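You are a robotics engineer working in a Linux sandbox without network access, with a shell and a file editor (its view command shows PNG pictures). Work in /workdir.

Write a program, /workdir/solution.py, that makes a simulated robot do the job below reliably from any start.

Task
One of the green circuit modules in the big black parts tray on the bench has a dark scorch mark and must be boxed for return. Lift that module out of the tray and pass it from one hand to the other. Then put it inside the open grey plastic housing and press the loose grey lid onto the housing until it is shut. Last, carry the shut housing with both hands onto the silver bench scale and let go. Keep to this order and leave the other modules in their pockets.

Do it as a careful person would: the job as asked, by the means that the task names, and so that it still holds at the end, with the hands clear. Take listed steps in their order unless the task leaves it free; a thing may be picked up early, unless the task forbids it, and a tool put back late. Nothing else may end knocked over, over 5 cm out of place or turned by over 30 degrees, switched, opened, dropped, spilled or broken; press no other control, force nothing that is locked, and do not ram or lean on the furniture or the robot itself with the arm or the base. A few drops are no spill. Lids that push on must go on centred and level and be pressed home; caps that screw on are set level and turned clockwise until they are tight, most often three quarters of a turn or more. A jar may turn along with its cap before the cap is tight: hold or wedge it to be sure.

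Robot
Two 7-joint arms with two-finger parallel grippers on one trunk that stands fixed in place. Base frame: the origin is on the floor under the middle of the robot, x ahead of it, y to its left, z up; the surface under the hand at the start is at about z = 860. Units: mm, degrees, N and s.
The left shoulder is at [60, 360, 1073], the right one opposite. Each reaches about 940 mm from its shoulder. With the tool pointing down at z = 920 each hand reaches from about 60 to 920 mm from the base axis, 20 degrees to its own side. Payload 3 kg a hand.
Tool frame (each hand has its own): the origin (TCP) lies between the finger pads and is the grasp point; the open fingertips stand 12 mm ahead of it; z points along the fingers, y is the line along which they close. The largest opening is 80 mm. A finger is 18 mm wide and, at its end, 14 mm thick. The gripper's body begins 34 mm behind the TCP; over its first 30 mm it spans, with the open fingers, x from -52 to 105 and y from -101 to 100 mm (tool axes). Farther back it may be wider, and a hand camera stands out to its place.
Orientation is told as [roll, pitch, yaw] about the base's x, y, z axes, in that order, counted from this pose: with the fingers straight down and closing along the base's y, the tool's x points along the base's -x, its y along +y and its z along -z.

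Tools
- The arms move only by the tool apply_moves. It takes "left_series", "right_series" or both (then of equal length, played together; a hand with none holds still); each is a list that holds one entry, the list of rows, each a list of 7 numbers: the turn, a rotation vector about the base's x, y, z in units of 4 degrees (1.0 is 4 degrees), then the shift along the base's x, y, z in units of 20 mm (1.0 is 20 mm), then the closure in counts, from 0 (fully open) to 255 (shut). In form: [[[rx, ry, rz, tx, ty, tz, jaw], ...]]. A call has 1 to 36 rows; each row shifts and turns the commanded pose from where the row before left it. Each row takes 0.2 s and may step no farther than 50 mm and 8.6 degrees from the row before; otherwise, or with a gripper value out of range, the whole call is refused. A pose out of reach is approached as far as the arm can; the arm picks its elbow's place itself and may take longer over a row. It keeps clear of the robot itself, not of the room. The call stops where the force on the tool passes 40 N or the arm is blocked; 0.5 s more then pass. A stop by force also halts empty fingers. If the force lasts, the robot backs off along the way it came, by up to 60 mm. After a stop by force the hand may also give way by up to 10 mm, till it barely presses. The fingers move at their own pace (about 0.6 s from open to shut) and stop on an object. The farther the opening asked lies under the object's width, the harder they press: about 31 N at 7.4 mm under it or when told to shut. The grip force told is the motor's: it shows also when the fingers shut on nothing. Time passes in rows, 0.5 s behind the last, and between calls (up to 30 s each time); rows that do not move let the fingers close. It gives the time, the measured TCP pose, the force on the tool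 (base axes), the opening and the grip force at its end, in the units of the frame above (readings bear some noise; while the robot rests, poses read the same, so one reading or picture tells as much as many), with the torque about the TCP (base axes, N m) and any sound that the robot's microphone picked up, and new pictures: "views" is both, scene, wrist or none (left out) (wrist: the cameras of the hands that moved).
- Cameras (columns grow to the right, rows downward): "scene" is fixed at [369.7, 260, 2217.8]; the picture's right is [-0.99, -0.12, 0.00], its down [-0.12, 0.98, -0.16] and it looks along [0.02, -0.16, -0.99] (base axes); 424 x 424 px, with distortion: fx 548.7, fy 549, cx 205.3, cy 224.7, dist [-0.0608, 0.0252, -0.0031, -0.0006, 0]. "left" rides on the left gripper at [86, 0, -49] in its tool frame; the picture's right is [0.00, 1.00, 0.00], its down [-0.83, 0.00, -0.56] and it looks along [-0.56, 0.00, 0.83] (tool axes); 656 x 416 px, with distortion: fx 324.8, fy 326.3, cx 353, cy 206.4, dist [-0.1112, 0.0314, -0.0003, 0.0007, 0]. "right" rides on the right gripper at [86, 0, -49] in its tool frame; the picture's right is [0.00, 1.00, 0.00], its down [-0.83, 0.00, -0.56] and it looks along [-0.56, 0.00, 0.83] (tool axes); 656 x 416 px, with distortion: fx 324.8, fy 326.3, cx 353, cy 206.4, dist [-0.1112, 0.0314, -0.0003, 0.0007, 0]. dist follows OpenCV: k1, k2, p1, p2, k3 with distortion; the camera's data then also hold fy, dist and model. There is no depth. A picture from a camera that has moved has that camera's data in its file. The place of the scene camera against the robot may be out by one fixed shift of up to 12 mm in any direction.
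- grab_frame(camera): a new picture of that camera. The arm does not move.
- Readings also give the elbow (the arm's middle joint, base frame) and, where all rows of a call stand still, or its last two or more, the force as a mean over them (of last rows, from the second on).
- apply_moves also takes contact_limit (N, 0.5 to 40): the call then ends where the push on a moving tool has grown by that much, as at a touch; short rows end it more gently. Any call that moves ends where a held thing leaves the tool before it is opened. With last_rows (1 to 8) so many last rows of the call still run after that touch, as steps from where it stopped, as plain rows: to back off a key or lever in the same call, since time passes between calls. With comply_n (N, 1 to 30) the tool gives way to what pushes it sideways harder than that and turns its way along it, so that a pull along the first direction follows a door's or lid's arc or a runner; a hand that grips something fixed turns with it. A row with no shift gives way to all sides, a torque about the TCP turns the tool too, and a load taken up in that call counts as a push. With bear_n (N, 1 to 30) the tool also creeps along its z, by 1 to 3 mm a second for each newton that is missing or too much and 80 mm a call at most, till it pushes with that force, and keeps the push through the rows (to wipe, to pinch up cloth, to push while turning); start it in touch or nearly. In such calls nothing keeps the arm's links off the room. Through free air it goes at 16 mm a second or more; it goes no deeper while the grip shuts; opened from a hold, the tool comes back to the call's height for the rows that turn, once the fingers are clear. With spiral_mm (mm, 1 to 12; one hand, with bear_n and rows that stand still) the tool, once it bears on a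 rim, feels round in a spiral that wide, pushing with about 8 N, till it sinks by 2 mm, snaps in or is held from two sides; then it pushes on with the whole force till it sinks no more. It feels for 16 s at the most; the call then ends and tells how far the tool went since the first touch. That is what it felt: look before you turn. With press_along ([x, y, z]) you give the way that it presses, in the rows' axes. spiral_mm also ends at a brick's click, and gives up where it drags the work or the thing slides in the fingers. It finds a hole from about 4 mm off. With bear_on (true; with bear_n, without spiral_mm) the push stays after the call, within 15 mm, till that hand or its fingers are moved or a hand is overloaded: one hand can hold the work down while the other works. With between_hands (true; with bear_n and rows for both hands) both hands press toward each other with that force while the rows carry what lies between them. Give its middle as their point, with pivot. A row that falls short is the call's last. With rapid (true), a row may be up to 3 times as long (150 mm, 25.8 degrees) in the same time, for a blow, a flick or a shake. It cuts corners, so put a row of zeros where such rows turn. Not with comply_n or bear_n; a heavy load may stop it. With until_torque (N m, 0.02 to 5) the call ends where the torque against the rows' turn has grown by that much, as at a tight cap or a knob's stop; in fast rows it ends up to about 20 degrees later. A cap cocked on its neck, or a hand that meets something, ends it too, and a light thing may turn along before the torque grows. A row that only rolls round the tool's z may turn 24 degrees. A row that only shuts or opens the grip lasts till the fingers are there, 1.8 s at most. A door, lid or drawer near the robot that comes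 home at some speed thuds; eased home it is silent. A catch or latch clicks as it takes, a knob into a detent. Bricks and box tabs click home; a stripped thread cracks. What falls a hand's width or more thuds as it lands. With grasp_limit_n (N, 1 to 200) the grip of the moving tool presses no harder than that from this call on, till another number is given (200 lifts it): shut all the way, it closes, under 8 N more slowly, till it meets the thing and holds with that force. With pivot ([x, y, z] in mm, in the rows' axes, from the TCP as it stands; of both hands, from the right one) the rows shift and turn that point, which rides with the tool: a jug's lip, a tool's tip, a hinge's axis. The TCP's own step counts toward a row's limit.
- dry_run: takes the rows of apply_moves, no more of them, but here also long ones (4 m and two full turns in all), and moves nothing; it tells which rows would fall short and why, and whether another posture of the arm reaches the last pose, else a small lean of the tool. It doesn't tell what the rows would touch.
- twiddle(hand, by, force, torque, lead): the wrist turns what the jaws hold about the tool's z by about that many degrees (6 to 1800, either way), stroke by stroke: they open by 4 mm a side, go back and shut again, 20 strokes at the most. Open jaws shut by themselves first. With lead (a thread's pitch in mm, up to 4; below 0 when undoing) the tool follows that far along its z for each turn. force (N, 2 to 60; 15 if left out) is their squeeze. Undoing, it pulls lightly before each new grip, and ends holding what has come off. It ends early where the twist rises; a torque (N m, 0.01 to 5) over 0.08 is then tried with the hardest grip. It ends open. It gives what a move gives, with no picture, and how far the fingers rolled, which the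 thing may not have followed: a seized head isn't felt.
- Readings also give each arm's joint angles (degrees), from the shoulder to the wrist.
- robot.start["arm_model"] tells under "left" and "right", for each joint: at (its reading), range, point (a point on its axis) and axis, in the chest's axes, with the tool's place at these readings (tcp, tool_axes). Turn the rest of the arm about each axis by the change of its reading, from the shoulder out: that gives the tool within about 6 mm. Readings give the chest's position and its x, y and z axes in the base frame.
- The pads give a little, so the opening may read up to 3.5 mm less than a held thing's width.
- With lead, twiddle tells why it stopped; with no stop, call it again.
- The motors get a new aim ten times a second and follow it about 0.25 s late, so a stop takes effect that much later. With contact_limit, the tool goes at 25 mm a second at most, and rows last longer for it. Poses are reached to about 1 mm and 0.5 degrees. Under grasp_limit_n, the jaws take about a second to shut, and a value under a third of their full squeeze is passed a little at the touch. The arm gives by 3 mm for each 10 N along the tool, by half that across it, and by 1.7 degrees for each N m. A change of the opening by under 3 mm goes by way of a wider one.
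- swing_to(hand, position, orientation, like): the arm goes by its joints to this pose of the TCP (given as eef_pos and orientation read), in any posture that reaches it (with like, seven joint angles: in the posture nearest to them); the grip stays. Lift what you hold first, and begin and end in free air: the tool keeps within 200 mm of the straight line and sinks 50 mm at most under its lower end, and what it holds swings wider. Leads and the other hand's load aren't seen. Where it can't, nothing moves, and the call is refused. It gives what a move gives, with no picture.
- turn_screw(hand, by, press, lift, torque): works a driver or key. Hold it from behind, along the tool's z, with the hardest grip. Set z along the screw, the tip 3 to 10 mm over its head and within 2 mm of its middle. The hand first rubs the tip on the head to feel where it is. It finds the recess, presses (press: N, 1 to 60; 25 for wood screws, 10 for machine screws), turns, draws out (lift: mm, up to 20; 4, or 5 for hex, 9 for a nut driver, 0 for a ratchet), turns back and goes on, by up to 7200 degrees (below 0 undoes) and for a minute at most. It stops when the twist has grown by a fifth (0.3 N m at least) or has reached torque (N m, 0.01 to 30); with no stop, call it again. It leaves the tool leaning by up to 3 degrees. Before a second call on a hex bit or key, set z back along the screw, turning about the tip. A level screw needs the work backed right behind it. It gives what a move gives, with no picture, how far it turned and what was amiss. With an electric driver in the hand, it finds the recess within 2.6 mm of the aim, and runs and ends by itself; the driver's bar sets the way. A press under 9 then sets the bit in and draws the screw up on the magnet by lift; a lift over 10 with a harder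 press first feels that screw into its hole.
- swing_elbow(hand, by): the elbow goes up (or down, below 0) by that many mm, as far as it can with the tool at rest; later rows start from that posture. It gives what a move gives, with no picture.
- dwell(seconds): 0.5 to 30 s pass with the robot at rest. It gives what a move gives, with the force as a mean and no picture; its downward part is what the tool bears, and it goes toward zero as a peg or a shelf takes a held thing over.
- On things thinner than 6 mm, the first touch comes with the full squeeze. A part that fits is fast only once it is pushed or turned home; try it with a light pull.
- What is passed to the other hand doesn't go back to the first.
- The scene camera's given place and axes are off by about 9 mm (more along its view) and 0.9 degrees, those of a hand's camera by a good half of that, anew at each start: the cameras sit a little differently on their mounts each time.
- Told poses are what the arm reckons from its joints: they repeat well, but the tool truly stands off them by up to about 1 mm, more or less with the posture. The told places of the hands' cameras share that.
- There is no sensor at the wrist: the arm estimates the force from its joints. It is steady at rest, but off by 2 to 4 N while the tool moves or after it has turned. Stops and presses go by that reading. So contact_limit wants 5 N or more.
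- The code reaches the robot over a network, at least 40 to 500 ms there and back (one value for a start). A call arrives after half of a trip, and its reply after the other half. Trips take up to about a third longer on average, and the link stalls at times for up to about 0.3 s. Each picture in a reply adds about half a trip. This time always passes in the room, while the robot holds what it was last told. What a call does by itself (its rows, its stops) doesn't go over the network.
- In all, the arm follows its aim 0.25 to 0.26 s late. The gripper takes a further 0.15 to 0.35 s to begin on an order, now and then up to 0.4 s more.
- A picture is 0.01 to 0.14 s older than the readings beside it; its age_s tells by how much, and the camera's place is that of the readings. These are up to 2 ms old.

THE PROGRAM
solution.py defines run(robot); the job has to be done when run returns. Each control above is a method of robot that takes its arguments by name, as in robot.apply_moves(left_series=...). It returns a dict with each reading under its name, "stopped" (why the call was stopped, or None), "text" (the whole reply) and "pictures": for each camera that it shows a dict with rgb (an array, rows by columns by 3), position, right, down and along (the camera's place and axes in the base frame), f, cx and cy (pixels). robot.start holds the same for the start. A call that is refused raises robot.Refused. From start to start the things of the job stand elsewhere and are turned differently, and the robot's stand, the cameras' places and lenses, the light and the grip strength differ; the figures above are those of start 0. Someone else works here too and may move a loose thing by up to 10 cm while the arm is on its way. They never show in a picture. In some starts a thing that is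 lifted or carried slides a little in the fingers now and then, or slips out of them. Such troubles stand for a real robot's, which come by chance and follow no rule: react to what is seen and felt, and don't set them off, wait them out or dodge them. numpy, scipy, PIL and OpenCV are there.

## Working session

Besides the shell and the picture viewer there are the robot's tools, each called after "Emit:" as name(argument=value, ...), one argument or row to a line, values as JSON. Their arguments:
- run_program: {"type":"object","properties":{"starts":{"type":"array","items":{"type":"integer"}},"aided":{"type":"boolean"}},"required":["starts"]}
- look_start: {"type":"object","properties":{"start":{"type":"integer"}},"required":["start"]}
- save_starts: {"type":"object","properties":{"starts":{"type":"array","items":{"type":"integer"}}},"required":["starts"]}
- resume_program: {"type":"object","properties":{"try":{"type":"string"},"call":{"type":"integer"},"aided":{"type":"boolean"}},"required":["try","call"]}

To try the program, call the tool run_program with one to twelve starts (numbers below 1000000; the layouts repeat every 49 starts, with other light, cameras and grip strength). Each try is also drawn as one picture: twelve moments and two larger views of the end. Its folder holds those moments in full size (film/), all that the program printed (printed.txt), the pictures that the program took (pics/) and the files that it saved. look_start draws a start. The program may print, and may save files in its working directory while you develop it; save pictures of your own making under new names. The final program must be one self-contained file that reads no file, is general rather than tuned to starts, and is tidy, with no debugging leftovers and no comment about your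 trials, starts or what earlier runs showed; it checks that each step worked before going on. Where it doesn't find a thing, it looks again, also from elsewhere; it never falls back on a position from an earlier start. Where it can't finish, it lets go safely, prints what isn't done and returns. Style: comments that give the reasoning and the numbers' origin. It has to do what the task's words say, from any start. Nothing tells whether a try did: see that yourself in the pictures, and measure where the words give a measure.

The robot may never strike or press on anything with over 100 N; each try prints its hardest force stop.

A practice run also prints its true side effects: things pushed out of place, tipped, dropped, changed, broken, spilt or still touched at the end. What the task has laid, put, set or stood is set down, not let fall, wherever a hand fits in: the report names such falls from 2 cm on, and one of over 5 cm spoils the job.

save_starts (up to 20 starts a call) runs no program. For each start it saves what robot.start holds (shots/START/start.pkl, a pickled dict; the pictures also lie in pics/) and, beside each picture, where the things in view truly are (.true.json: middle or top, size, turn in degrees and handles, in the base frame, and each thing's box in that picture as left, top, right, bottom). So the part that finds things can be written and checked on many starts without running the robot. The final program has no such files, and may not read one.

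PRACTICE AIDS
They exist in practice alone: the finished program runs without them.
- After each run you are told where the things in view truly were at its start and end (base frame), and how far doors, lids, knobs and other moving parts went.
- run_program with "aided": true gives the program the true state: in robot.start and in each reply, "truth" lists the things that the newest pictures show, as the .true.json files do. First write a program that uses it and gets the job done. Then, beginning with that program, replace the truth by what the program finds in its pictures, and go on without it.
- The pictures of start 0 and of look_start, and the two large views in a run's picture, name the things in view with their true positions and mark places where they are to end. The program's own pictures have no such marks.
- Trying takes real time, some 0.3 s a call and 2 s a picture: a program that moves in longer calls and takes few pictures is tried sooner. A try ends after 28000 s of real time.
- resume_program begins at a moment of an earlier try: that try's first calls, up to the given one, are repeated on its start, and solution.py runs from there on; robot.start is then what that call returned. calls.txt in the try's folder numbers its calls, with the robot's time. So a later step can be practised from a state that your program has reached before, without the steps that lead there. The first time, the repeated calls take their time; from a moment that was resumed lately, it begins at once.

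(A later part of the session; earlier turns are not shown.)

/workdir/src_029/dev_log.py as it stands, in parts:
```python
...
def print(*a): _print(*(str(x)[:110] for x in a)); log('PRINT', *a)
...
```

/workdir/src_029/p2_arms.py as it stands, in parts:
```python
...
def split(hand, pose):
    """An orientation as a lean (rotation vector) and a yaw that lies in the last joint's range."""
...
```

```bash
cd /workdir; cat > tools/ends.py <<'EOF'
"""ends.py RUN: contact sheet of each try's last left-hand picture"""
import cv2,glob,sys,numpy as np
ims=[]
for d in sorted(glob.glob(f'/workdir/runs/{sys.argv[1]}_start*')):
    f=sorted(glob.glob(d+'/pics/*left.png'))[-1]
    im=cv2.resize(cv2.imread(f)[:340,130:590],(299,221),interpolation=cv2.INTER_AREA); cv2.putText(im,d.split('start')[1],(5,22),0,0.7,(0,0,255),2); ims.append(im)
while len(ims)%4: ims.append(ims[0]*0)
cv2.imwrite(f'/workdir/view/end{sys.argv[1]}.png',np.vstack([np.hstack(ims[i:i+4]) for i in range(0,len(ims),4)]))
EOF
python3 tools/ends.py 033; python3 - <<'EOF'
import cv2,glob,numpy as np,os
fs=sorted(glob.glob('/workdir/runs/033_start319/pics/*.png'))
print([os.path.basename(f)[:-4] for f in fs[-24:]])
ims=[]
for f in fs[-24:-4]:
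    im=cv2.resize(cv2.imread(f),(295,187),interpolation=cv2.INTER_AREA); cv2.putText(im,os.path.basename(f)[:-4],(5,18),0,0.55,(0,0,255),2); ims.append(im)
cv2.imwrite('/workdir/view/s319.png',np.vstack([np.hstack(ims[i:i+4]) for i in range(0,20,4)]))
EOF
```

```text
['123_right', '142_left', '144_left', '151_left', '152_right', '160_left', '161_right', '171_left', '174_left', '176_left', '178_left', '180_left', '183_left', '186_left', '188_left', '190_left', '196_left', '197_right', '205_left', '206_right', '214_left', '216_left', '219_left', '220_left']
```

View /workdir/view/end033.png

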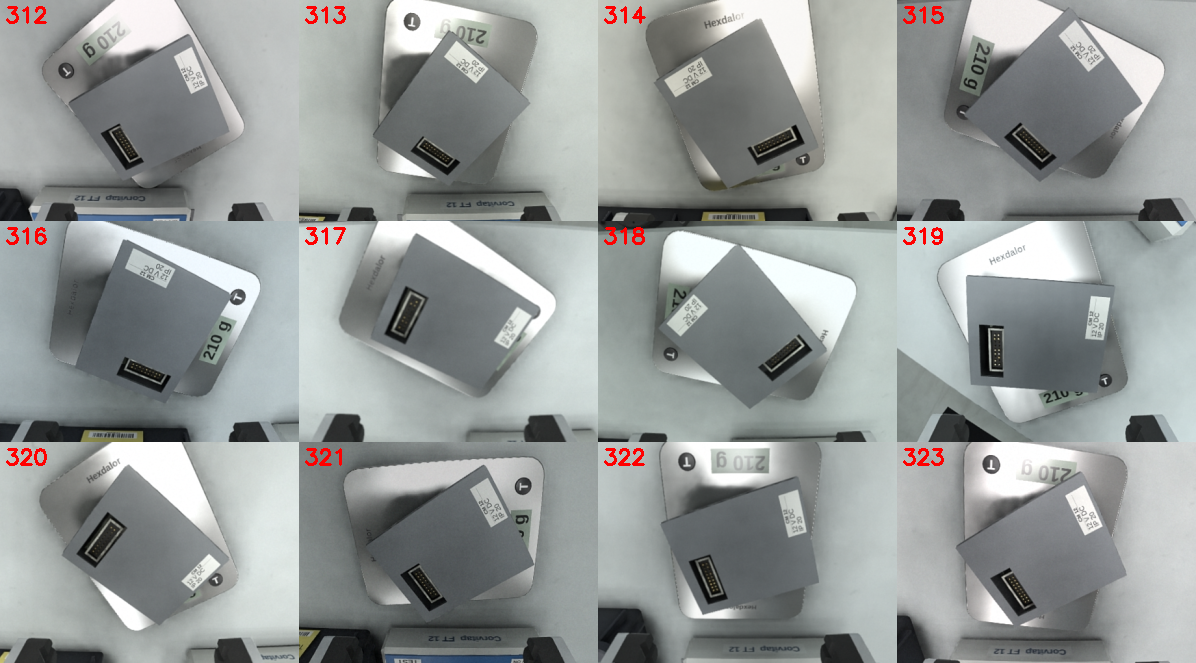

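View /workdir/view/s319.png

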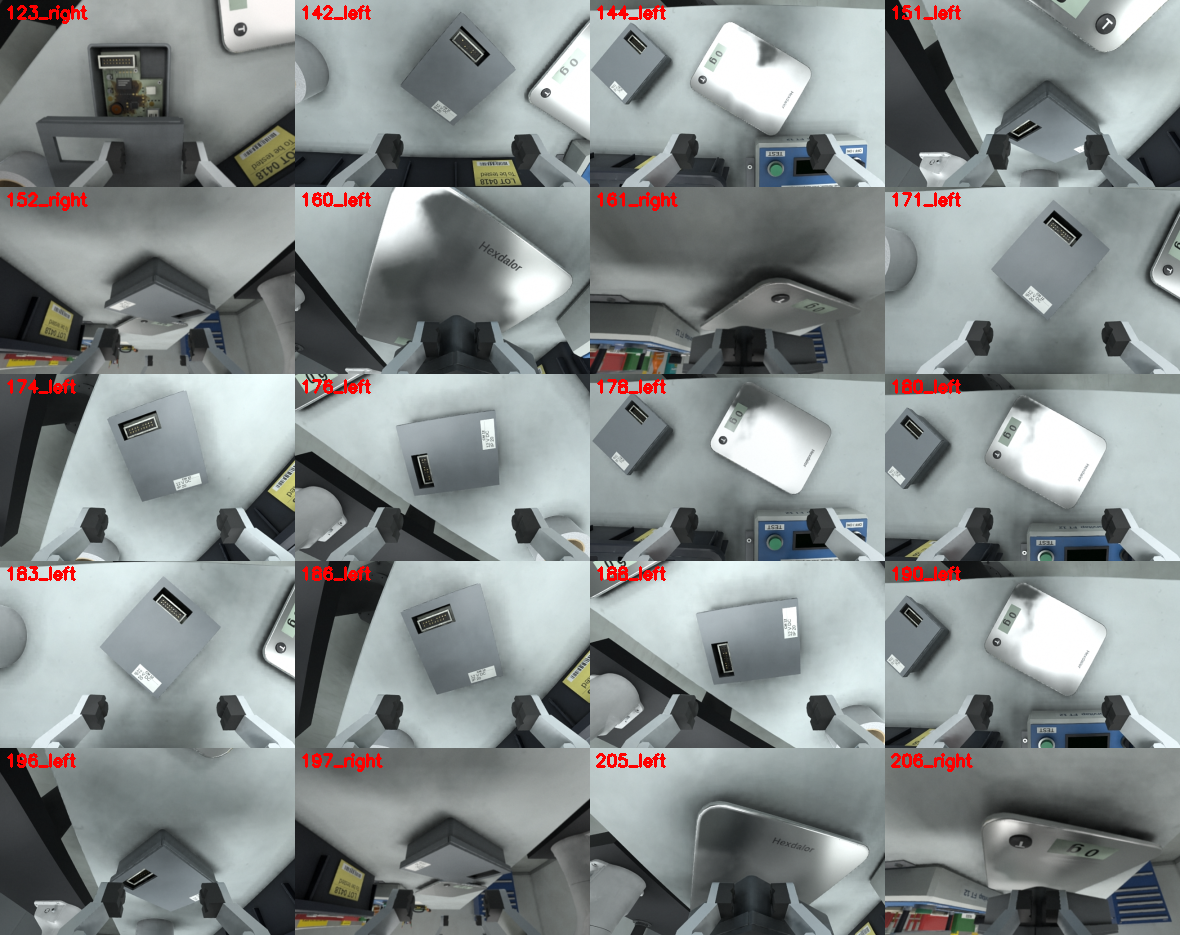

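Emit:
run_program(
  starts=[324,325,326,327,328,329,330,331,332,333,334,335],
)

```text
start 324: the program ran to its end; ended at 401 s after 153 calls; force stops 0; side effects: none; picture: runs/034_start324/film.png
truly, at the start (base frame, mm): scorched control module middle [758.0, 120.0, 924.0], turned 0.0 degrees; module housing middle [482.0, -28.0, 879.0], turned -78.0 degrees; bench scale middle [466.0, 352.0, 869.0], turned 54.0 degrees; housing lid middle [500.0, -230.0, 913.0], turned -90.0 degrees; duct tape middle [480.0, -230.0, 884.0], turned -90.0 degrees; bench scale tare button middle [568.0, 346.0, 879.0], slid to -0.0 (shut 0.0, open 2.0); green test button middle [695.0, 367.0, 921.0], slid to -0.0 (shut 0.0, open 4.0); control module middle [758.0, -201.0, 924.0], turned 0.0 degrees; yellow lot label middle [676.0, 145.0, 906.0], turned -90.0 degrees; control module middle [758.0, -360.0, 924.0], turned 0.0 degrees; tester power switch middle [695.0, 525.0, 927.0], turned to 0.0 degrees (shut 0.0, open 90.0); control module middle [861.0, -40.0, 924.0], turned 0.0 degrees; tester lid middle [846.0, 445.0, 963.0], turned to 0.0 degrees (shut 0.0, open 100.0); sprung test probes middle [835.0, 444.0, 935.0], slid to -0.0 (shut 0.0, open 5.0); control module middle [860.0, -360.0, 924.0], turned 0.0 degrees
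truly, at the end (base frame, mm): scorched control module middle [468.0, 351.0, 897.0], turned -33.0 degrees; module housing middle [469.0, 353.0, 897.0], turned -33.0 degrees; bench scale middle [466.0, 352.0, 869.0], turned 54.0 degrees; housing lid middle [469.0, 353.0, 914.0], turned -33.0 degrees; bench scale tare button middle [568.0, 346.0, 879.0], slid to -0.0 (shut 0.0, open 2.0); tester power switch middle [695.0, 525.0, 927.0], turned to 0.0 degrees (shut 0.0, open 90.0); duct tape middle [480.0, -230.0, 884.0], turned -90.0 degrees; green test button middle [695.0, 367.0, 921.0], slid to -0.0 (shut 0.0, open 4.0); control module middle [758.0, -360.0, 924.0], turned 0.0 degrees
truly, parts that move: bench scale tare button slides from 0 (shut) to 2 (open) mm: -0 at the start, -0 to -0 on the way, -0 at the end; green test button slides from 0 (shut) to 4 (open) mm: -0 at the start, -0 to -0 on the way, -0 at the end; tester power switch turns from 0 (shut) to 90 (open) degrees: 0 at the start, 0 to 0 on the way, 0 at the end; tester lid turns from 0 (shut) to 100 (open) degrees: 0 at the start, 0 to 0 on the way, 0 at the end; sprung test probes slides from 0 (shut) to 5 (open) mm: -0 at the start, -0 to -0 on the way, -0 at the end; right bench drawer slides from 0 (shut) to 220 (open) mm: 0 at the start, 0 to 0 on the way, 0 at the end
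Setback: the fingers met something beside the housing

start 325: the program ran to its end; ended at 393 s after 151 calls; force stops 0; side effects: none; picture: runs/034_start325/film.png
truly, at the start (base frame, mm): scorched control module middle [771.0, 170.0, 924.0], turned 0.0 degrees; module housing middle [535.0, 186.0, 879.0], turned -178.0 degrees; bench scale middle [502.0, 439.0, 869.0], turned -21.0 degrees; control module middle [771.0, -151.0, 924.0], turned 0.0 degrees; housing lid middle [500.0, -180.0, 913.0], turned -90.0 degrees; control module middle [874.0, 10.0, 924.0], turned 0.0 degrees; yellow lot label middle [689.0, 195.0, 906.0], turned -90.0 degrees; duct tape middle [480.0, -180.0, 884.0], turned -90.0 degrees; bench scale tare button middle [522.0, 339.0, 879.0], slid to -0.0 (shut 0.0, open 2.0); green test button middle [695.0, 417.0, 921.0], slid to -0.0 (shut 0.0, open 4.0); control module middle [771.0, -310.0, 924.0], turned 0.0 degrees; tester power switch middle [695.0, 575.0, 927.0], turned to 0.0 degrees (shut 0.0, open 90.0); control module middle [978.0, -151.0, 924.0], turned 0.0 degrees; bench parts tray middle [977.0, -70.0, 912.0], turned 0.0 degrees; control module middle [873.0, -310.0, 924.0], turned 0.0 degrees; tester lid middle [846.0, 495.0, 963.0], turned to 0.0 degrees (shut 0.0, open 100.0)
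truly, at the end (base frame, mm): scorched control module middle [504.0, 440.0, 897.0], turned -145.0 degrees; module housing middle [503.0, 440.0, 897.0], turned -146.0 degrees; bench scale middle [502.0, 439.0, 869.0], turned -21.0 degrees; housing lid middle [503.0, 440.0, 914.0], turned -146.0 degrees; bench scale tare button middle [522.0, 339.0, 879.0], slid to -0.0 (shut 0.0, open 2.0); tester power switch middle [695.0, 575.0, 927.0], turned to 0.0 degrees (shut 0.0, open 90.0); green test button middle [695.0, 417.0, 921.0], slid to -0.0 (shut 0.0, open 4.0); duct tape middle [480.0, -180.0, 884.0], turned -90.0 degrees; control module middle [771.0, -310.0, 924.0], turned 0.0 degrees
truly, parts that move: bench scale tare button slides from 0 (shut) to 2 (open) mm: -0 at the start, -0 to -0 on the way, -0 at the end; green test button slides from 0 (shut) to 4 (open) mm: -0 at the start, -0 to -0 on the way, -0 at the end; tester power switch turns from 0 (shut) to 90 (open) degrees: 0 at the start, 0 to 0 on the way, 0 at the end; tester lid turns from 0 (shut) to 100 (open) degrees: 0 at the start, 0 to 0 on the way, 0 at the end; sprung test probes slides from 0 (shut) to 5 (open) mm: -0 at the start, -0 to -0 on the way, -0 at the end

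start 326: the program ran to its end; ended at 564 s after 225 calls; force stops 0; side effects: none; picture: runs/034_start326/film.png
truly, at the start (base frame, mm): scorched control module middle [700.0, 170.0, 924.0], turned 0.0 degrees; module housing middle [507.0, 133.0, 879.0], turned 168.0 degrees; bench scale middle [462.0, 404.0, 869.0], turned 26.0 degrees; control module middle [700.0, -151.0, 924.0], turned 0.0 degrees; bench scale tare button middle [550.0, 351.0, 879.0], slid to -0.0 (shut 0.0, open 2.0); control module middle [803.0, 10.0, 924.0], turned 0.0 degrees; housing lid middle [500.0, -180.0, 913.0], turned -90.0 degrees; green test button middle [695.0, 417.0, 921.0], slid to -0.0 (shut 0.0, open 4.0); yellow lot label middle [618.0, 195.0, 906.0], turned -90.0 degrees; duct tape middle [480.0, -180.0, 884.0], turned -90.0 degrees; control module middle [700.0, -310.0, 924.0], turned 0.0 degrees; control module middle [907.0, -151.0, 924.0], turned 0.0 degrees; tester power switch middle [695.0, 575.0, 927.0], turned to 0.0 degrees (shut 0.0, open 90.0); control module middle [802.0, -310.0, 924.0], turned 0.0 degrees; bench parts tray middle [906.0, -70.0, 912.0], turned 0.0 degrees; tester lid middle [846.0, 495.0, 963.0], turned to 0.0 degrees (shut 0.0, open 100.0)
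truly, at the end (base frame, mm): scorched control module middle [465.0, 410.0, 897.0], turned 139.0 degrees; module housing middle [464.0, 409.0, 897.0], turned 138.0 degrees; bench scale middle [462.0, 404.0, 869.0], turned 26.0 degrees; housing lid middle [464.0, 409.0, 914.0], turned 138.0 degrees; bench scale tare button middle [550.0, 351.0, 879.0], slid to -0.0 (shut 0.0, open 2.0); tester power switch middle [695.0, 575.0, 927.0], turned to 0.0 degrees (shut 0.0, open 90.0); green test button middle [695.0, 417.0, 921.0], slid to -0.0 (shut 0.0, open 4.0); control module middle [700.0, -310.0, 924.0], turned 0.0 degrees; duct tape middle [480.0, -180.0, 884.0], turned -90.0 degrees; yellow lot label middle [618.0, 195.0, 906.0], turned -90.0 degrees
truly, parts that move: bench scale tare button slides from 0 (shut) to 2 (open) mm: -0 at the start, -0 to -0 on the way, -0 at the end; green test button slides from 0 (shut) to 4 (open) mm: -0 at the start, -0 to -0 on the way, -0 at the end; tester power switch turns from 0 (shut) to 90 (open) degrees: 0 at the start, 0 to 0 on the way, 0 at the end; tester lid turns from 0 (shut) to 100 (open) degrees: 0 at the start, 0 to 0 on the way, 0 at the end; sprung test probes slides from 0 (shut) to 5 (open) mm: -0 at the start, -0 to -0 on the way, -0 at the end; right bench drawer slides from 0 (shut) to 220 (open) mm: 0 at the start, 0 to 0 on the way, 0 at the end
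Setback: the module has shifted in the right hand
Setback: a move was stopped (stopped in row 6 (right hand): the held thing left the tool; the commanded pose is now the measured one)

start 327: the program ran to its end; ended at 403 s after 156 calls; force stops 0; side effects: none; picture: runs/034_start327/film.png
truly, at the start (base frame, mm): scorched control module middle [631.0, 220.0, 924.0], turned 0.0 degrees; module housing middle [418.0, 141.0, 879.0], turned -93.0 degrees; bench scale middle [397.0, 533.0, 869.0], turned 37.0 degrees; housing lid middle [450.0, -130.0, 913.0], turned -90.0 degrees; control module middle [631.0, -101.0, 924.0], turned 0.0 degrees; bench scale tare button middle [493.0, 498.0, 879.0], slid to -0.0 (shut 0.0, open 2.0); duct tape middle [430.0, -130.0, 884.0], turned -90.0 degrees; control module middle [734.0, 60.0, 924.0], turned 0.0 degrees; yellow lot label middle [549.0, 245.0, 906.0], turned -90.0 degrees; green test button middle [645.0, 467.0, 921.0], slid to -0.0 (shut 0.0, open 4.0); tester power switch middle [645.0, 625.0, 927.0], turned to 0.0 degrees (shut 0.0, open 90.0); control module middle [631.0, -260.0, 924.0], turned 0.0 degrees; control module middle [733.0, -260.0, 924.0], turned 0.0 degrees; control module middle [838.0, -101.0, 924.0], turned 0.0 degrees; bench parts tray middle [837.0, -20.0, 912.0], turned 0.0 degrees
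truly, at the end (base frame, mm): scorched control module middle [392.0, 529.0, 897.0], turned 35.0 degrees; module housing middle [391.0, 529.0, 897.0], turned -144.0 degrees; bench scale middle [397.0, 533.0, 869.0], turned 37.0 degrees; housing lid middle [391.0, 529.0, 914.0], turned 36.0 degrees; bench scale tare button middle [493.0, 498.0, 879.0], slid to -0.0 (shut 0.0, open 2.0); green test button middle [645.0, 467.0, 921.0], slid to -0.0 (shut 0.0, open 4.0); tester power switch middle [645.0, 625.0, 927.0], turned to 0.0 degrees (shut 0.0, open 90.0); control module middle [631.0, -260.0, 924.0], turned 0.0 degrees; yellow lot label middle [549.0, 245.0, 906.0], turned -90.0 degrees; tester lid middle [796.0, 545.0, 963.0], turned to 0.0 degrees (shut 0.0, open 100.0); duct tape middle [430.0, -130.0, 884.0], turned -90.0 degrees; control module middle [733.0, -260.0, 924.0], turned 0.0 degrees
truly, parts that move: bench scale tare button slides from 0 (shut) to 2 (open) mm: -0 at the start, -0 to -0 on the way, -0 at the end; green test button slides from 0 (shut) to 4 (open) mm: -0 at the start, -0 to -0 on the way, -0 at the end; tester power switch turns from 0 (shut) to 90 (open) degrees: 0 at the start, 0 to 0 on the way, 0 at the end; tester lid turns from 0 (shut) to 100 (open) degrees: 0 at the start, 0 to 0 on the way, 0 at the end; sprung test probes slides from 0 (shut) to 5 (open) mm: -0 at the start, -0 to -0 on the way, -0 at the end; right bench drawer slides from 0 (shut) to 220 (open) mm: 0 at the start, 0 to 0 on the way, 0 at the end

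start 328: the program ran to its end; ended at 385 s after 139 calls; force stops 0; side effects: none; picture: runs/034_start328/film.png
truly, at the start (base frame, mm): scorched control module middle [729.0, 170.0, 924.0], turned 0.0 degrees; module housing middle [397.0, 63.0, 879.0], turned -108.0 degrees; bench scale middle [451.0, 331.0, 869.0], turned -128.0 degrees; control module middle [729.0, -151.0, 924.0], turned 0.0 degrees; green test button middle [645.0, 417.0, 921.0], slid to -0.0 (shut 0.0, open 4.0); housing lid middle [450.0, -180.0, 913.0], turned -90.0 degrees; yellow lot label middle [647.0, 195.0, 906.0], turned -90.0 degrees; control module middle [729.0, -310.0, 924.0], turned 0.0 degrees; duct tape middle [430.0, -180.0, 884.0], turned -90.0 degrees; bench scale tare button middle [349.0, 341.0, 879.0], slid to -0.0 (shut 0.0, open 2.0); tester power switch middle [645.0, 575.0, 927.0], turned to 0.0 degrees (shut 0.0, open 90.0); control module middle [831.0, -310.0, 924.0], turned 0.0 degrees; control module middle [832.0, 10.0, 924.0], turned 0.0 degrees; tester lid middle [796.0, 495.0, 963.0], turned to 0.0 degrees (shut 0.0, open 100.0); sprung test probes middle [785.0, 494.0, 935.0], slid to -0.0 (shut 0.0, open 5.0); control module middle [936.0, -151.0, 924.0], turned 0.0 degrees
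truly, at the end (base frame, mm): scorched control module middle [448.0, 340.0, 897.0], turned -107.0 degrees; module housing middle [447.0, 337.0, 897.0], turned -108.0 degrees; bench scale middle [451.0, 331.0, 869.0], turned -128.0 degrees; housing lid middle [447.0, 337.0, 914.0], turned -108.0 degrees; tester power switch middle [645.0, 575.0, 927.0], turned to 0.0 degrees (shut 0.0, open 90.0); bench scale tare button middle [349.0, 341.0, 879.0], slid to -0.0 (shut 0.0, open 2.0); green test button middle [645.0, 417.0, 921.0], slid to -0.0 (shut 0.0, open 4.0); duct tape middle [430.0, -180.0, 884.0], turned -90.0 degrees; tester lid middle [796.0, 495.0, 963.0], turned to 0.0 degrees (shut 0.0, open 100.0); sprung test probes middle [785.0, 494.0, 935.0], slid to -0.0 (shut 0.0, open 5.0); control module middle [729.0, -310.0, 924.0], turned 0.0 degrees
truly, parts that move: green test button slides from 0 (shut) to 4 (open) mm: -0 at the start, -0 to -0 on the way, -0 at the end; bench scale tare button slides from 0 (shut) to 2 (open) mm: -0 at the start, -0 to -0 on the way, -0 at the end; tester power switch turns from 0 (shut) to 90 (open) degrees: 0 at the start, 0 to 0 on the way, 0 at the end; tester lid turns from 0 (shut) to 100 (open) degrees: 0 at the start, 0 to 0 on the way, 0 at the end; sprung test probes slides from 0 (shut) to 5 (open) mm: -0 at the start, -0 to -0 on the way, -0 at the end; right bench drawer slides from 0 (shut) to 220 (open) mm: 0 at the start, 0 to 0 on the way, 0 at the end

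start 329: the program ran to its end; ended at 412 s after 166 calls; force stops 0; side effects: none; picture: runs/034_start329/film.png
truly, at the start (base frame, mm): scorched control module middle [684.0, 162.0, 924.0], turned 0.0 degrees; module housing middle [478.0, 155.0, 879.0], turned -86.0 degrees; bench scale middle [447.0, 387.0, 869.0], turned 95.0 degrees; bench scale tare button middle [528.0, 450.0, 879.0], slid to -0.0 (shut 0.0, open 2.0); control module middle [684.0, -159.0, 924.0], turned 0.0 degrees; housing lid middle [450.0, -130.0, 913.0], turned -90.0 degrees; yellow lot label middle [602.0, 187.0, 906.0], turned -90.0 degrees; green test button middle [645.0, 467.0, 921.0], slid to -0.0 (shut 0.0, open 4.0); control module middle [787.0, 2.0, 924.0], turned 0.0 degrees; control module middle [684.0, -318.0, 924.0], turned 0.0 degrees; control module middle [891.0, -159.0, 924.0], turned 0.0 degrees; tester power switch middle [645.0, 625.0, 927.0], turned to 0.0 degrees (shut 0.0, open 90.0); bench parts tray middle [890.0, -78.0, 912.0], turned 0.0 degrees; control module middle [786.0, -318.0, 924.0], turned 0.0 degrees; control module middle [890.0, 161.0, 924.0], turned 0.0 degrees; tester lid middle [796.0, 545.0, 963.0], turned to 0.0 degrees (shut 0.0, open 100.0)
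truly, at the end (base frame, mm): scorched control module middle [447.0, 394.0, 897.0], turned -132.0 degrees; module housing middle [447.0, 392.0, 897.0], turned -132.0 degrees; bench scale middle [447.0, 387.0, 869.0], turned 95.0 degrees; housing lid middle [447.0, 392.0, 914.0], turned -132.0 degrees; bench scale tare button middle [528.0, 450.0, 879.0], slid to -0.0 (shut 0.0, open 2.0); green test button middle [645.0, 467.0, 921.0], slid to -0.0 (shut 0.0, open 4.0); tester power switch middle [645.0, 625.0, 927.0], turned to 0.0 degrees (shut 0.0, open 90.0); control module middle [684.0, -318.0, 924.0], turned 0.0 degrees; tester lid middle [796.0, 545.0, 963.0], turned to 0.0 degrees (shut 0.0, open 100.0); duct tape middle [430.0, -130.0, 884.0], turned -90.0 degrees; yellow lot label middle [602.0, 187.0, 906.0], turned -90.0 degrees; control module middle [786.0, -318.0, 924.0], turned 0.0 degrees
truly, parts that move: bench scale tare button slides from 0 (shut) to 2 (open) mm: -0 at the start, -0 to -0 on the way, -0 at the end; green test button slides from 0 (shut) to 4 (open) mm: -0 at the start, -0 to -0 on the way, -0 at the end; tester power switch turns from 0 (shut) to 90 (open) degrees: 0 at the start, 0 to 0 on the way, 0 at the end; tester lid turns from 0 (shut) to 100 (open) degrees: 0 at the start, 0 to 0 on the way, 0 at the end; sprung test probes slides from 0 (shut) to 5 (open) mm: -0 at the start, -0 to -0 on the way, -0 at the end
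Setback: the module has slipped out of the left hand

start 330: the program ran to its end; ended at 401 s after 154 calls; force stops 0; side effects: none; picture: runs/034_start330/film.png
truly, at the start (base frame, mm): scorched control module middle [719.0, 170.0, 924.0], turned 0.0 degrees; module housing middle [535.0, 119.0, 879.0], turned 23.0 degrees; bench scale middle [473.0, 536.0, 869.0], turned 102.0 degrees; control module middle [719.0, -151.0, 924.0], turned 0.0 degrees; housing lid middle [450.0, -180.0, 913.0], turned -90.0 degrees; green test button middle [645.0, 417.0, 921.0], slid to -0.0 (shut 0.0, open 4.0); duct tape middle [430.0, -180.0, 884.0], turned -90.0 degrees; yellow lot label middle [637.0, 195.0, 906.0], turned -90.0 degrees; control module middle [822.0, 10.0, 924.0], turned 0.0 degrees; control module middle [719.0, -310.0, 924.0], turned 0.0 degrees; tester power switch middle [645.0, 575.0, 927.0], turned to 0.0 degrees (shut 0.0, open 90.0); bench scale tare button middle [546.0, 607.0, 879.0], slid to -0.0 (shut 0.0, open 2.0); control module middle [821.0, -310.0, 924.0], turned 0.0 degrees; control module middle [926.0, -151.0, 924.0], turned 0.0 degrees; tester lid middle [796.0, 495.0, 963.0], turned to 0.0 degrees (shut 0.0, open 100.0); sprung test probes middle [785.0, 494.0, 935.0], slid to -0.0 (shut 0.0, open 5.0)
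truly, at the end (base frame, mm): scorched control module middle [448.0, 512.0, 897.0], turned -152.0 degrees; module housing middle [448.0, 511.0, 897.0], turned 29.0 degrees; bench scale middle [473.0, 536.0, 869.0], turned 102.0 degrees; housing lid middle [448.0, 511.0, 915.0], turned -151.0 degrees; bench scale tare button middle [546.0, 607.0, 879.0], slid to -0.0 (shut 0.0, open 2.0); tester power switch middle [645.0, 575.0, 927.0], turned to 0.0 degrees (shut 0.0, open 90.0); green test button middle [645.0, 417.0, 921.0], slid to -0.0 (shut 0.0, open 4.0); duct tape middle [430.0, -180.0, 884.0], turned -90.0 degrees; control module middle [719.0, -310.0, 924.0], turned 0.0 degrees; tester lid middle [796.0, 495.0, 963.0], turned to 0.0 degrees (shut 0.0, open 100.0); sprung test probes middle [785.0, 494.0, 935.0], slid to -0.0 (shut 0.0, open 5.0); yellow lot label middle [637.0, 195.0, 906.0], turned -90.0 degrees
truly, parts that move: green test button slides from 0 (shut) to 4 (open) mm: -0 at the start, -0 to -0 on the way, -0 at the end; tester power switch turns from 0 (shut) to 90 (open) degrees: 0 at the start, 0 to 0 on the way, 0 at the end; bench scale tare button slides from 0 (shut) to 2 (open) mm: -0 at the start, -0 to -0 on the way, -0 at the end; tester lid turns from 0 (shut) to 100 (open) degrees: 0 at the start, 0 to 0 on the way, 0 at the end; sprung test probes slides from 0 (shut) to 5 (open) mm: -0 at the start, -0 to -0 on the way, -0 at the end; right bench drawer slides from 0 (shut) to 220 (open) mm: 0 at the start, 0 to 0 on the way, 0 at the end; middle bench drawer slides from 0 (shut) to 220 (open) mm: 0 at the start, 0 to 0 on the way, 0 at the end

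start 331: the program ran to its end; ended at 370 s after 152 calls; force stops 0; side effects: none; picture: runs/034_start331/film.png
truly, at the start (base frame, mm): scorched control module middle [684.0, 145.0, 924.0], turned 0.0 degrees; module housing middle [475.0, 23.0, 879.0], turned 41.0 degrees; bench scale middle [411.0, 323.0, 869.0], turned -131.0 degrees; housing lid middle [450.0, -130.0, 913.0], turned -90.0 degrees; duct tape middle [430.0, -130.0, 884.0], turned -90.0 degrees; control module middle [684.0, -176.0, 924.0], turned 0.0 degrees; yellow lot label middle [602.0, 170.0, 906.0], turned -90.0 degrees; green test button middle [645.0, 467.0, 921.0], slid to -0.0 (shut 0.0, open 4.0); bench scale tare button middle [310.0, 338.0, 879.0], slid to -0.0 (shut 0.0, open 2.0); control module middle [684.0, -335.0, 924.0], turned 0.0 degrees; control module middle [787.0, -15.0, 924.0], turned 0.0 degrees; tester lid middle [796.0, 545.0, 963.0], turned to 0.0 degrees (shut 0.0, open 100.0); tester power switch middle [645.0, 625.0, 927.0], turned to 0.0 degrees (shut 0.0, open 90.0); sprung test probes middle [784.0, 545.0, 935.0], slid to -0.0 (shut 0.0, open 5.0); control module middle [786.0, -335.0, 924.0], turned 0.0 degrees; control module middle [891.0, -176.0, 924.0], turned 0.0 degrees
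truly, at the end (base frame, mm): scorched control module middle [410.0, 323.0, 897.0], turned -151.0 degrees; module housing middle [410.0, 319.0, 897.0], turned 30.0 degrees; bench scale middle [411.0, 323.0, 869.0], turned -131.0 degrees; housing lid middle [410.0, 319.0, 914.0], turned -150.0 degrees; green test button middle [645.0, 467.0, 921.0], slid to -0.0 (shut 0.0, open 4.0); tester power switch middle [645.0, 625.0, 927.0], turned to 0.0 degrees (shut 0.0, open 90.0); bench scale tare button middle [310.0, 338.0, 879.0], slid to -0.0 (shut 0.0, open 2.0); control module middle [684.0, -335.0, 924.0], turned 0.0 degrees; tester lid middle [796.0, 545.0, 963.0], turned to 0.0 degrees (shut 0.0, open 100.0); sprung test probes middle [784.0, 545.0, 935.0], slid to -0.0 (shut 0.0, open 5.0); duct tape middle [430.0, -130.0, 884.0], turned -90.0 degrees; control module middle [786.0, -335.0, 924.0], turned 0.0 degrees
truly, parts that move: green test button slides from 0 (shut) to 4 (open) mm: -0 at the start, -0 to -0 on the way, -0 at the end; bench scale tare button slides from 0 (shut) to 2 (open) mm: -0 at the start, -0 to -0 on the way, -0 at the end; tester lid turns from 0 (shut) to 100 (open) degrees: 0 at the start, 0 to 0 on the way, 0 at the end; tester power switch turns from 0 (shut) to 90 (open) degrees: 0 at the start, 0 to 0 on the way, 0 at the end; sprung test probes slides from 0 (shut) to 5 (open) mm: -0 at the start, -0 to -0 on the way, -0 at the end; right bench drawer slides from 0 (shut) to 220 (open) mm: 0 at the start, 0 to 0 on the way, 0 at the end

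start 332: the program ran to its end; ended at 417 s after 152 calls; force stops 0; side effects: none; picture: runs/034_start332/film.png
truly, at the start (base frame, mm): scorched control module middle [684.0, 95.0, 924.0], turned 0.0 degrees; module housing middle [446.0, 10.0, 879.0], turned 180.0 degrees; bench scale middle [421.0, 275.0, 869.0], turned -104.0 degrees; control module middle [684.0, -226.0, 924.0], turned 0.0 degrees; yellow lot label middle [602.0, 120.0, 906.0], turned -90.0 degrees; housing lid middle [450.0, -180.0, 913.0], turned -90.0 degrees; green test button middle [645.0, 417.0, 921.0], slid to -0.0 (shut 0.0, open 4.0); control module middle [684.0, -385.0, 924.0], turned 0.0 degrees; control module middle [787.0, -65.0, 924.0], turned 0.0 degrees; duct tape middle [430.0, -180.0, 884.0], turned -90.0 degrees; bench scale tare button middle [324.0, 243.0, 879.0], slid to -0.0 (shut 0.0, open 2.0); control module middle [786.0, -385.0, 924.0], turned 0.0 degrees; control module middle [891.0, -226.0, 924.0], turned 0.0 degrees; bench parts tray middle [890.0, -145.0, 912.0], turned 0.0 degrees; tester lid middle [796.0, 495.0, 963.0], turned to 0.0 degrees (shut 0.0, open 100.0); sprung test probes middle [785.0, 494.0, 935.0], slid to -0.0 (shut 0.0, open 5.0)
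truly, at the end (base frame, mm): scorched control module middle [429.0, 271.0, 897.0], turned -179.0 degrees; module housing middle [426.0, 269.0, 897.0], turned -179.0 degrees; bench scale middle [421.0, 275.0, 869.0], turned -104.0 degrees; tester power switch middle [645.0, 575.0, 927.0], turned to 0.0 degrees (shut 0.0, open 90.0); green test button middle [645.0, 417.0, 921.0], slid to -0.0 (shut 0.0, open 4.0); housing lid middle [426.0, 269.0, 914.0], turned -179.0 degrees; control module middle [684.0, -385.0, 924.0], turned 0.0 degrees; bench scale tare button middle [324.0, 243.0, 879.0], slid to -0.0 (shut 0.0, open 2.0); duct tape middle [430.0, -180.0, 884.0], turned -90.0 degrees; tester lid middle [796.0, 495.0, 963.0], turned to 0.0 degrees (shut 0.0, open 100.0); sprung test probes middle [785.0, 494.0, 935.0], slid to -0.0 (shut 0.0, open 5.0); control module middle [684.0, -226.0, 924.0], turned 0.0 degrees; control module middle [786.0, -385.0, 924.0], turned 0.0 degrees
truly, parts that move: green test button slides from 0 (shut) to 4 (open) mm: -0 at the start, -0 to -0 on the way, -0 at the end; bench scale tare button slides from 0 (shut) to 2 (open) mm: -0 at the start, -0 to -0 on the way, -0 at the end; tester lid turns from 0 (shut) to 100 (open) degrees: 0 at the start, 0 to 0 on the way, 0 at the end; sprung test probes slides from 0 (shut) to 5 (open) mm: -0 at the start, -0 to -0 on the way, -0 at the end; tester power switch turns from 0 (shut) to 90 (open) degrees: 0 at the start, 0 to 0 on the way, 0 at the end; right bench drawer slides from 0 (shut) to 220 (open) mm: 0 at the start, 0 to 0 on the way, 0 at the end

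start 333: the program ran to its end; ended at 434 s after 155 calls; force stops 0; side effects: none; picture: runs/034_start333/film.png
truly, at the start (base frame, mm): scorched control module middle [637.0, 220.0, 924.0], turned 0.0 degrees; module housing middle [457.0, 185.0, 879.0], turned 86.0 degrees; bench scale middle [382.0, 444.0, 869.0], turned -5.0 degrees; green test button middle [645.0, 467.0, 921.0], slid to -0.0 (shut 0.0, open 4.0); housing lid middle [450.0, -130.0, 913.0], turned -90.0 degrees; bench scale tare button middle [430.0, 354.0, 879.0], slid to -0.0 (shut 0.0, open 2.0); control module middle [637.0, -101.0, 924.0], turned 0.0 degrees; duct tape middle [430.0, -130.0, 884.0], turned -90.0 degrees; tester power switch middle [645.0, 625.0, 927.0], turned to 0.0 degrees (shut 0.0, open 90.0); yellow lot label middle [555.0, 245.0, 906.0], turned -90.0 degrees; control module middle [740.0, 60.0, 924.0], turned 0.0 degrees; tester lid middle [796.0, 545.0, 963.0], turned to 0.0 degrees (shut 0.0, open 100.0); sprung test probes middle [785.0, 544.0, 935.0], slid to -0.0 (shut 0.0, open 5.0); control module middle [637.0, -260.0, 924.0], turned 0.0 degrees; control module middle [844.0, -101.0, 924.0], turned 0.0 degrees; bench parts tray middle [843.0, -20.0, 912.0], turned 0.0 degrees
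truly, at the end (base frame, mm): scorched control module middle [387.0, 443.0, 897.0], turned -141.0 degrees; module housing middle [385.0, 440.0, 897.0], turned 39.0 degrees; bench scale middle [382.0, 444.0, 869.0], turned -5.0 degrees; housing lid middle [385.0, 440.0, 914.0], turned -142.0 degrees; bench scale tare button middle [430.0, 354.0, 879.0], slid to -0.0 (shut 0.0, open 2.0); green test button middle [645.0, 467.0, 921.0], slid to -0.0 (shut 0.0, open 4.0); tester power switch middle [645.0, 625.0, 927.0], turned to 0.0 degrees (shut 0.0, open 90.0); control module middle [637.0, -260.0, 924.0], turned 0.0 degrees; yellow lot label middle [555.0, 245.0, 906.0], turned -90.0 degrees; tester lid middle [796.0, 545.0, 963.0], turned to 0.0 degrees (shut 0.0, open 100.0); duct tape middle [430.0, -130.0, 884.0], turned -90.0 degrees; control module middle [739.0, -260.0, 924.0], turned 0.0 degrees
truly, parts that move: green test button slides from 0 (shut) to 4 (open) mm: -0 at the start, -0 to -0 on the way, -0 at the end; bench scale tare button slides from 0 (shut) to 2 (open) mm: -0 at the start, -0 to -0 on the way, -0 at the end; tester power switch turns from 0 (shut) to 90 (open) degrees: 0 at the start, 0 to 0 on the way, 0 at the end; tester lid turns from 0 (shut) to 100 (open) degrees: 0 at the start, 0 to 0 on the way, 0 at the end; sprung test probes slides from 0 (shut) to 5 (open) mm: -0 at the start, -0 to -0 on the way, -0 at the end

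start 334: the program ran to its end; ended at 369 s after 142 calls; force stops 0; side effects: none; picture: runs/034_start334/film.png
truly, at the start (base frame, mm): scorched control module middle [684.0, 262.0, 924.0], turned 0.0 degrees; module housing middle [378.0, 99.0, 879.0], turned 157.0 degrees; bench scale middle [475.0, 585.0, 869.0], turned -176.0 degrees; green test button middle [645.0, 467.0, 921.0], slid to -0.0 (shut 0.0, open 4.0); yellow lot label middle [602.0, 287.0, 906.0], turned -90.0 degrees; tester power switch middle [645.0, 625.0, 927.0], turned to 0.0 degrees (shut 0.0, open 90.0); housing lid middle [450.0, -130.0, 913.0], turned -90.0 degrees; bench scale tare button middle [414.0, 667.0, 879.0], slid to -0.0 (shut 0.0, open 2.0); control module middle [684.0, -59.0, 924.0], turned 0.0 degrees; duct tape middle [430.0, -130.0, 884.0], turned -90.0 degrees; tester lid middle [796.0, 545.0, 963.0], turned to 0.0 degrees (shut 0.0, open 100.0); sprung test probes middle [785.0, 544.0, 935.0], slid to -0.0 (shut 0.0, open 5.0); control module middle [684.0, -218.0, 924.0], turned 0.0 degrees; control module middle [787.0, 102.0, 924.0], turned 0.0 degrees
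truly, at the end (base frame, mm): scorched control module middle [447.0, 515.0, 897.0], turned -157.0 degrees; module housing middle [444.0, 511.0, 897.0], turned -157.0 degrees; bench scale middle [475.0, 585.0, 869.0], turned -176.0 degrees; housing lid middle [444.0, 511.0, 914.0], turned -158.0 degrees; bench scale tare button middle [414.0, 667.0, 879.0], slid to -0.0 (shut 0.0, open 2.0); green test button middle [645.0, 467.0, 921.0], slid to -0.0 (shut 0.0, open 4.0); tester power switch middle [645.0, 625.0, 927.0], turned to 0.0 degrees (shut 0.0, open 90.0); yellow lot label middle [602.0, 287.0, 906.0], turned -90.0 degrees; tester lid middle [796.0, 545.0, 963.0], turned to 0.0 degrees (shut 0.0, open 100.0); sprung test probes middle [785.0, 544.0, 935.0], slid to -0.0 (shut 0.0, open 5.0); control module middle [684.0, -218.0, 924.0], turned 0.0 degrees; duct tape middle [430.0, -130.0, 884.0], turned -90.0 degrees
truly, parts that move: green test button slides from 0 (shut) to 4 (open) mm: -0 at the start, -0 to -0 on the way, -0 at the end; tester power switch turns from 0 (shut) to 90 (open) degrees: 0 at the start, 0 to 0 on the way, 0 at the end; bench scale tare button slides from 0 (shut) to 2 (open) mm: -0 at the start, -0 to -0 on the way, -0 at the end; tester lid turns from 0 (shut) to 100 (open) degrees: 0 at the start, 0 to 0 on the way, 0 at the end; sprung test probes slides from 0 (shut) to 5 (open) mm: -0 at the start, -0 to -0 on the way, -0 at the end; right bench drawer slides from 0 (shut) to 220 (open) mm: 0 at the start, 0 to 0 on the way, 0 at the end; middle bench drawer slides from 0 (shut) to 220 (open) mm: 0 at the start, 0 to 0 on the way, 0 at the end

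start 335: the program ran to its end; ended at 397 s after 153 calls; force stops 0; side effects: none; picture: runs/034_start335/film.png
truly, at the start (base frame, mm): scorched control module middle [772.0, 220.0, 924.0], turned 0.0 degrees; module housing middle [406.0, 67.0, 879.0], turned 153.0 degrees; bench scale middle [496.0, 483.0, 869.0], turned 106.0 degrees; housing lid middle [500.0, -130.0, 913.0], turned -90.0 degrees; control module middle [772.0, -101.0, 924.0], turned 0.0 degrees; duct tape middle [480.0, -130.0, 884.0], turned -90.0 degrees; green test button middle [695.0, 467.0, 921.0], slid to -0.0 (shut 0.0, open 4.0); yellow lot label middle [690.0, 245.0, 906.0], turned -90.0 degrees; control module middle [772.0, -260.0, 924.0], turned 0.0 degrees; bench scale tare button middle [564.0, 559.0, 879.0], slid to -0.0 (shut 0.0, open 2.0); control module middle [875.0, 60.0, 924.0], turned 0.0 degrees; tester power switch middle [695.0, 625.0, 927.0], turned to 0.0 degrees (shut 0.0, open 90.0); control module middle [874.0, -260.0, 924.0], turned 0.0 degrees; tester lid middle [846.0, 545.0, 963.0], turned to 0.0 degrees (shut 0.0, open 100.0); control module middle [979.0, -101.0, 924.0], turned 0.0 degrees; bench parts tray middle [978.0, -20.0, 912.0], turned 0.0 degrees
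truly, at the end (base frame, mm): scorched control module middle [497.0, 483.0, 897.0], turned -150.0 degrees; module housing middle [498.0, 481.0, 897.0], turned -150.0 degrees; bench scale middle [496.0, 483.0, 869.0], turned 106.0 degrees; housing lid middle [498.0, 481.0, 914.0], turned -150.0 degrees; bench scale tare button middle [564.0, 559.0, 879.0], slid to -0.0 (shut 0.0, open 2.0); green test button middle [695.0, 467.0, 921.0], slid to -0.0 (shut 0.0, open 4.0); tester power switch middle [695.0, 625.0, 927.0], turned to 0.0 degrees (shut 0.0, open 90.0); duct tape middle [480.0, -130.0, 884.0], turned -90.0 degrees; yellow lot label middle [690.0, 245.0, 906.0], turned -90.0 degrees
truly, parts that move: green test button slides from 0 (shut) to 4 (open) mm: -0 at the start, -0 to -0 on the way, -0 at the end; bench scale tare button slides from 0 (shut) to 2 (open) mm: -0 at the start, -0 to -0 on the way, -0 at the end; tester power switch turns from 0 (shut) to 90 (open) degrees: 0 at the start, 0 to 0 on the way, 0 at the end; tester lid turns from 0 (shut) to 100 (open) degrees: 0 at the start, 0 to 0 on the way, 0 at the end; right bench drawer slides from 0 (shut) to 220 (open) mm: 0 at the start, 0 to 0 on the way, 0 at the end; sprung test probes slides from 0 (shut) to 5 (open) mm: -0 at the start, -0 to -0 on the way, -0 at the end; middle bench drawer slides from 0 (shut) to 220 (open) mm: 0 at the start, 0 to 0 on the way, 0 at the end
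```

```bash
cd /workdir; md5sum solution.py; python3 tools/ends.py 034; for s in 324 326 329; do echo $s; cat runs/034_start$s/printed.txt; done
```

```text
8cca1fb885852c634af95681a7a5c31a  solution.py
324
Setback: the fingers met something beside the housing
326
Setback: the module has shifted in the right hand
Setback: a move was stopped (stopped in row 6 (right hand): the held thing left the tool; the commanded pose is now the measured one)
329
Setback: the module has slipped out of the left hand
```

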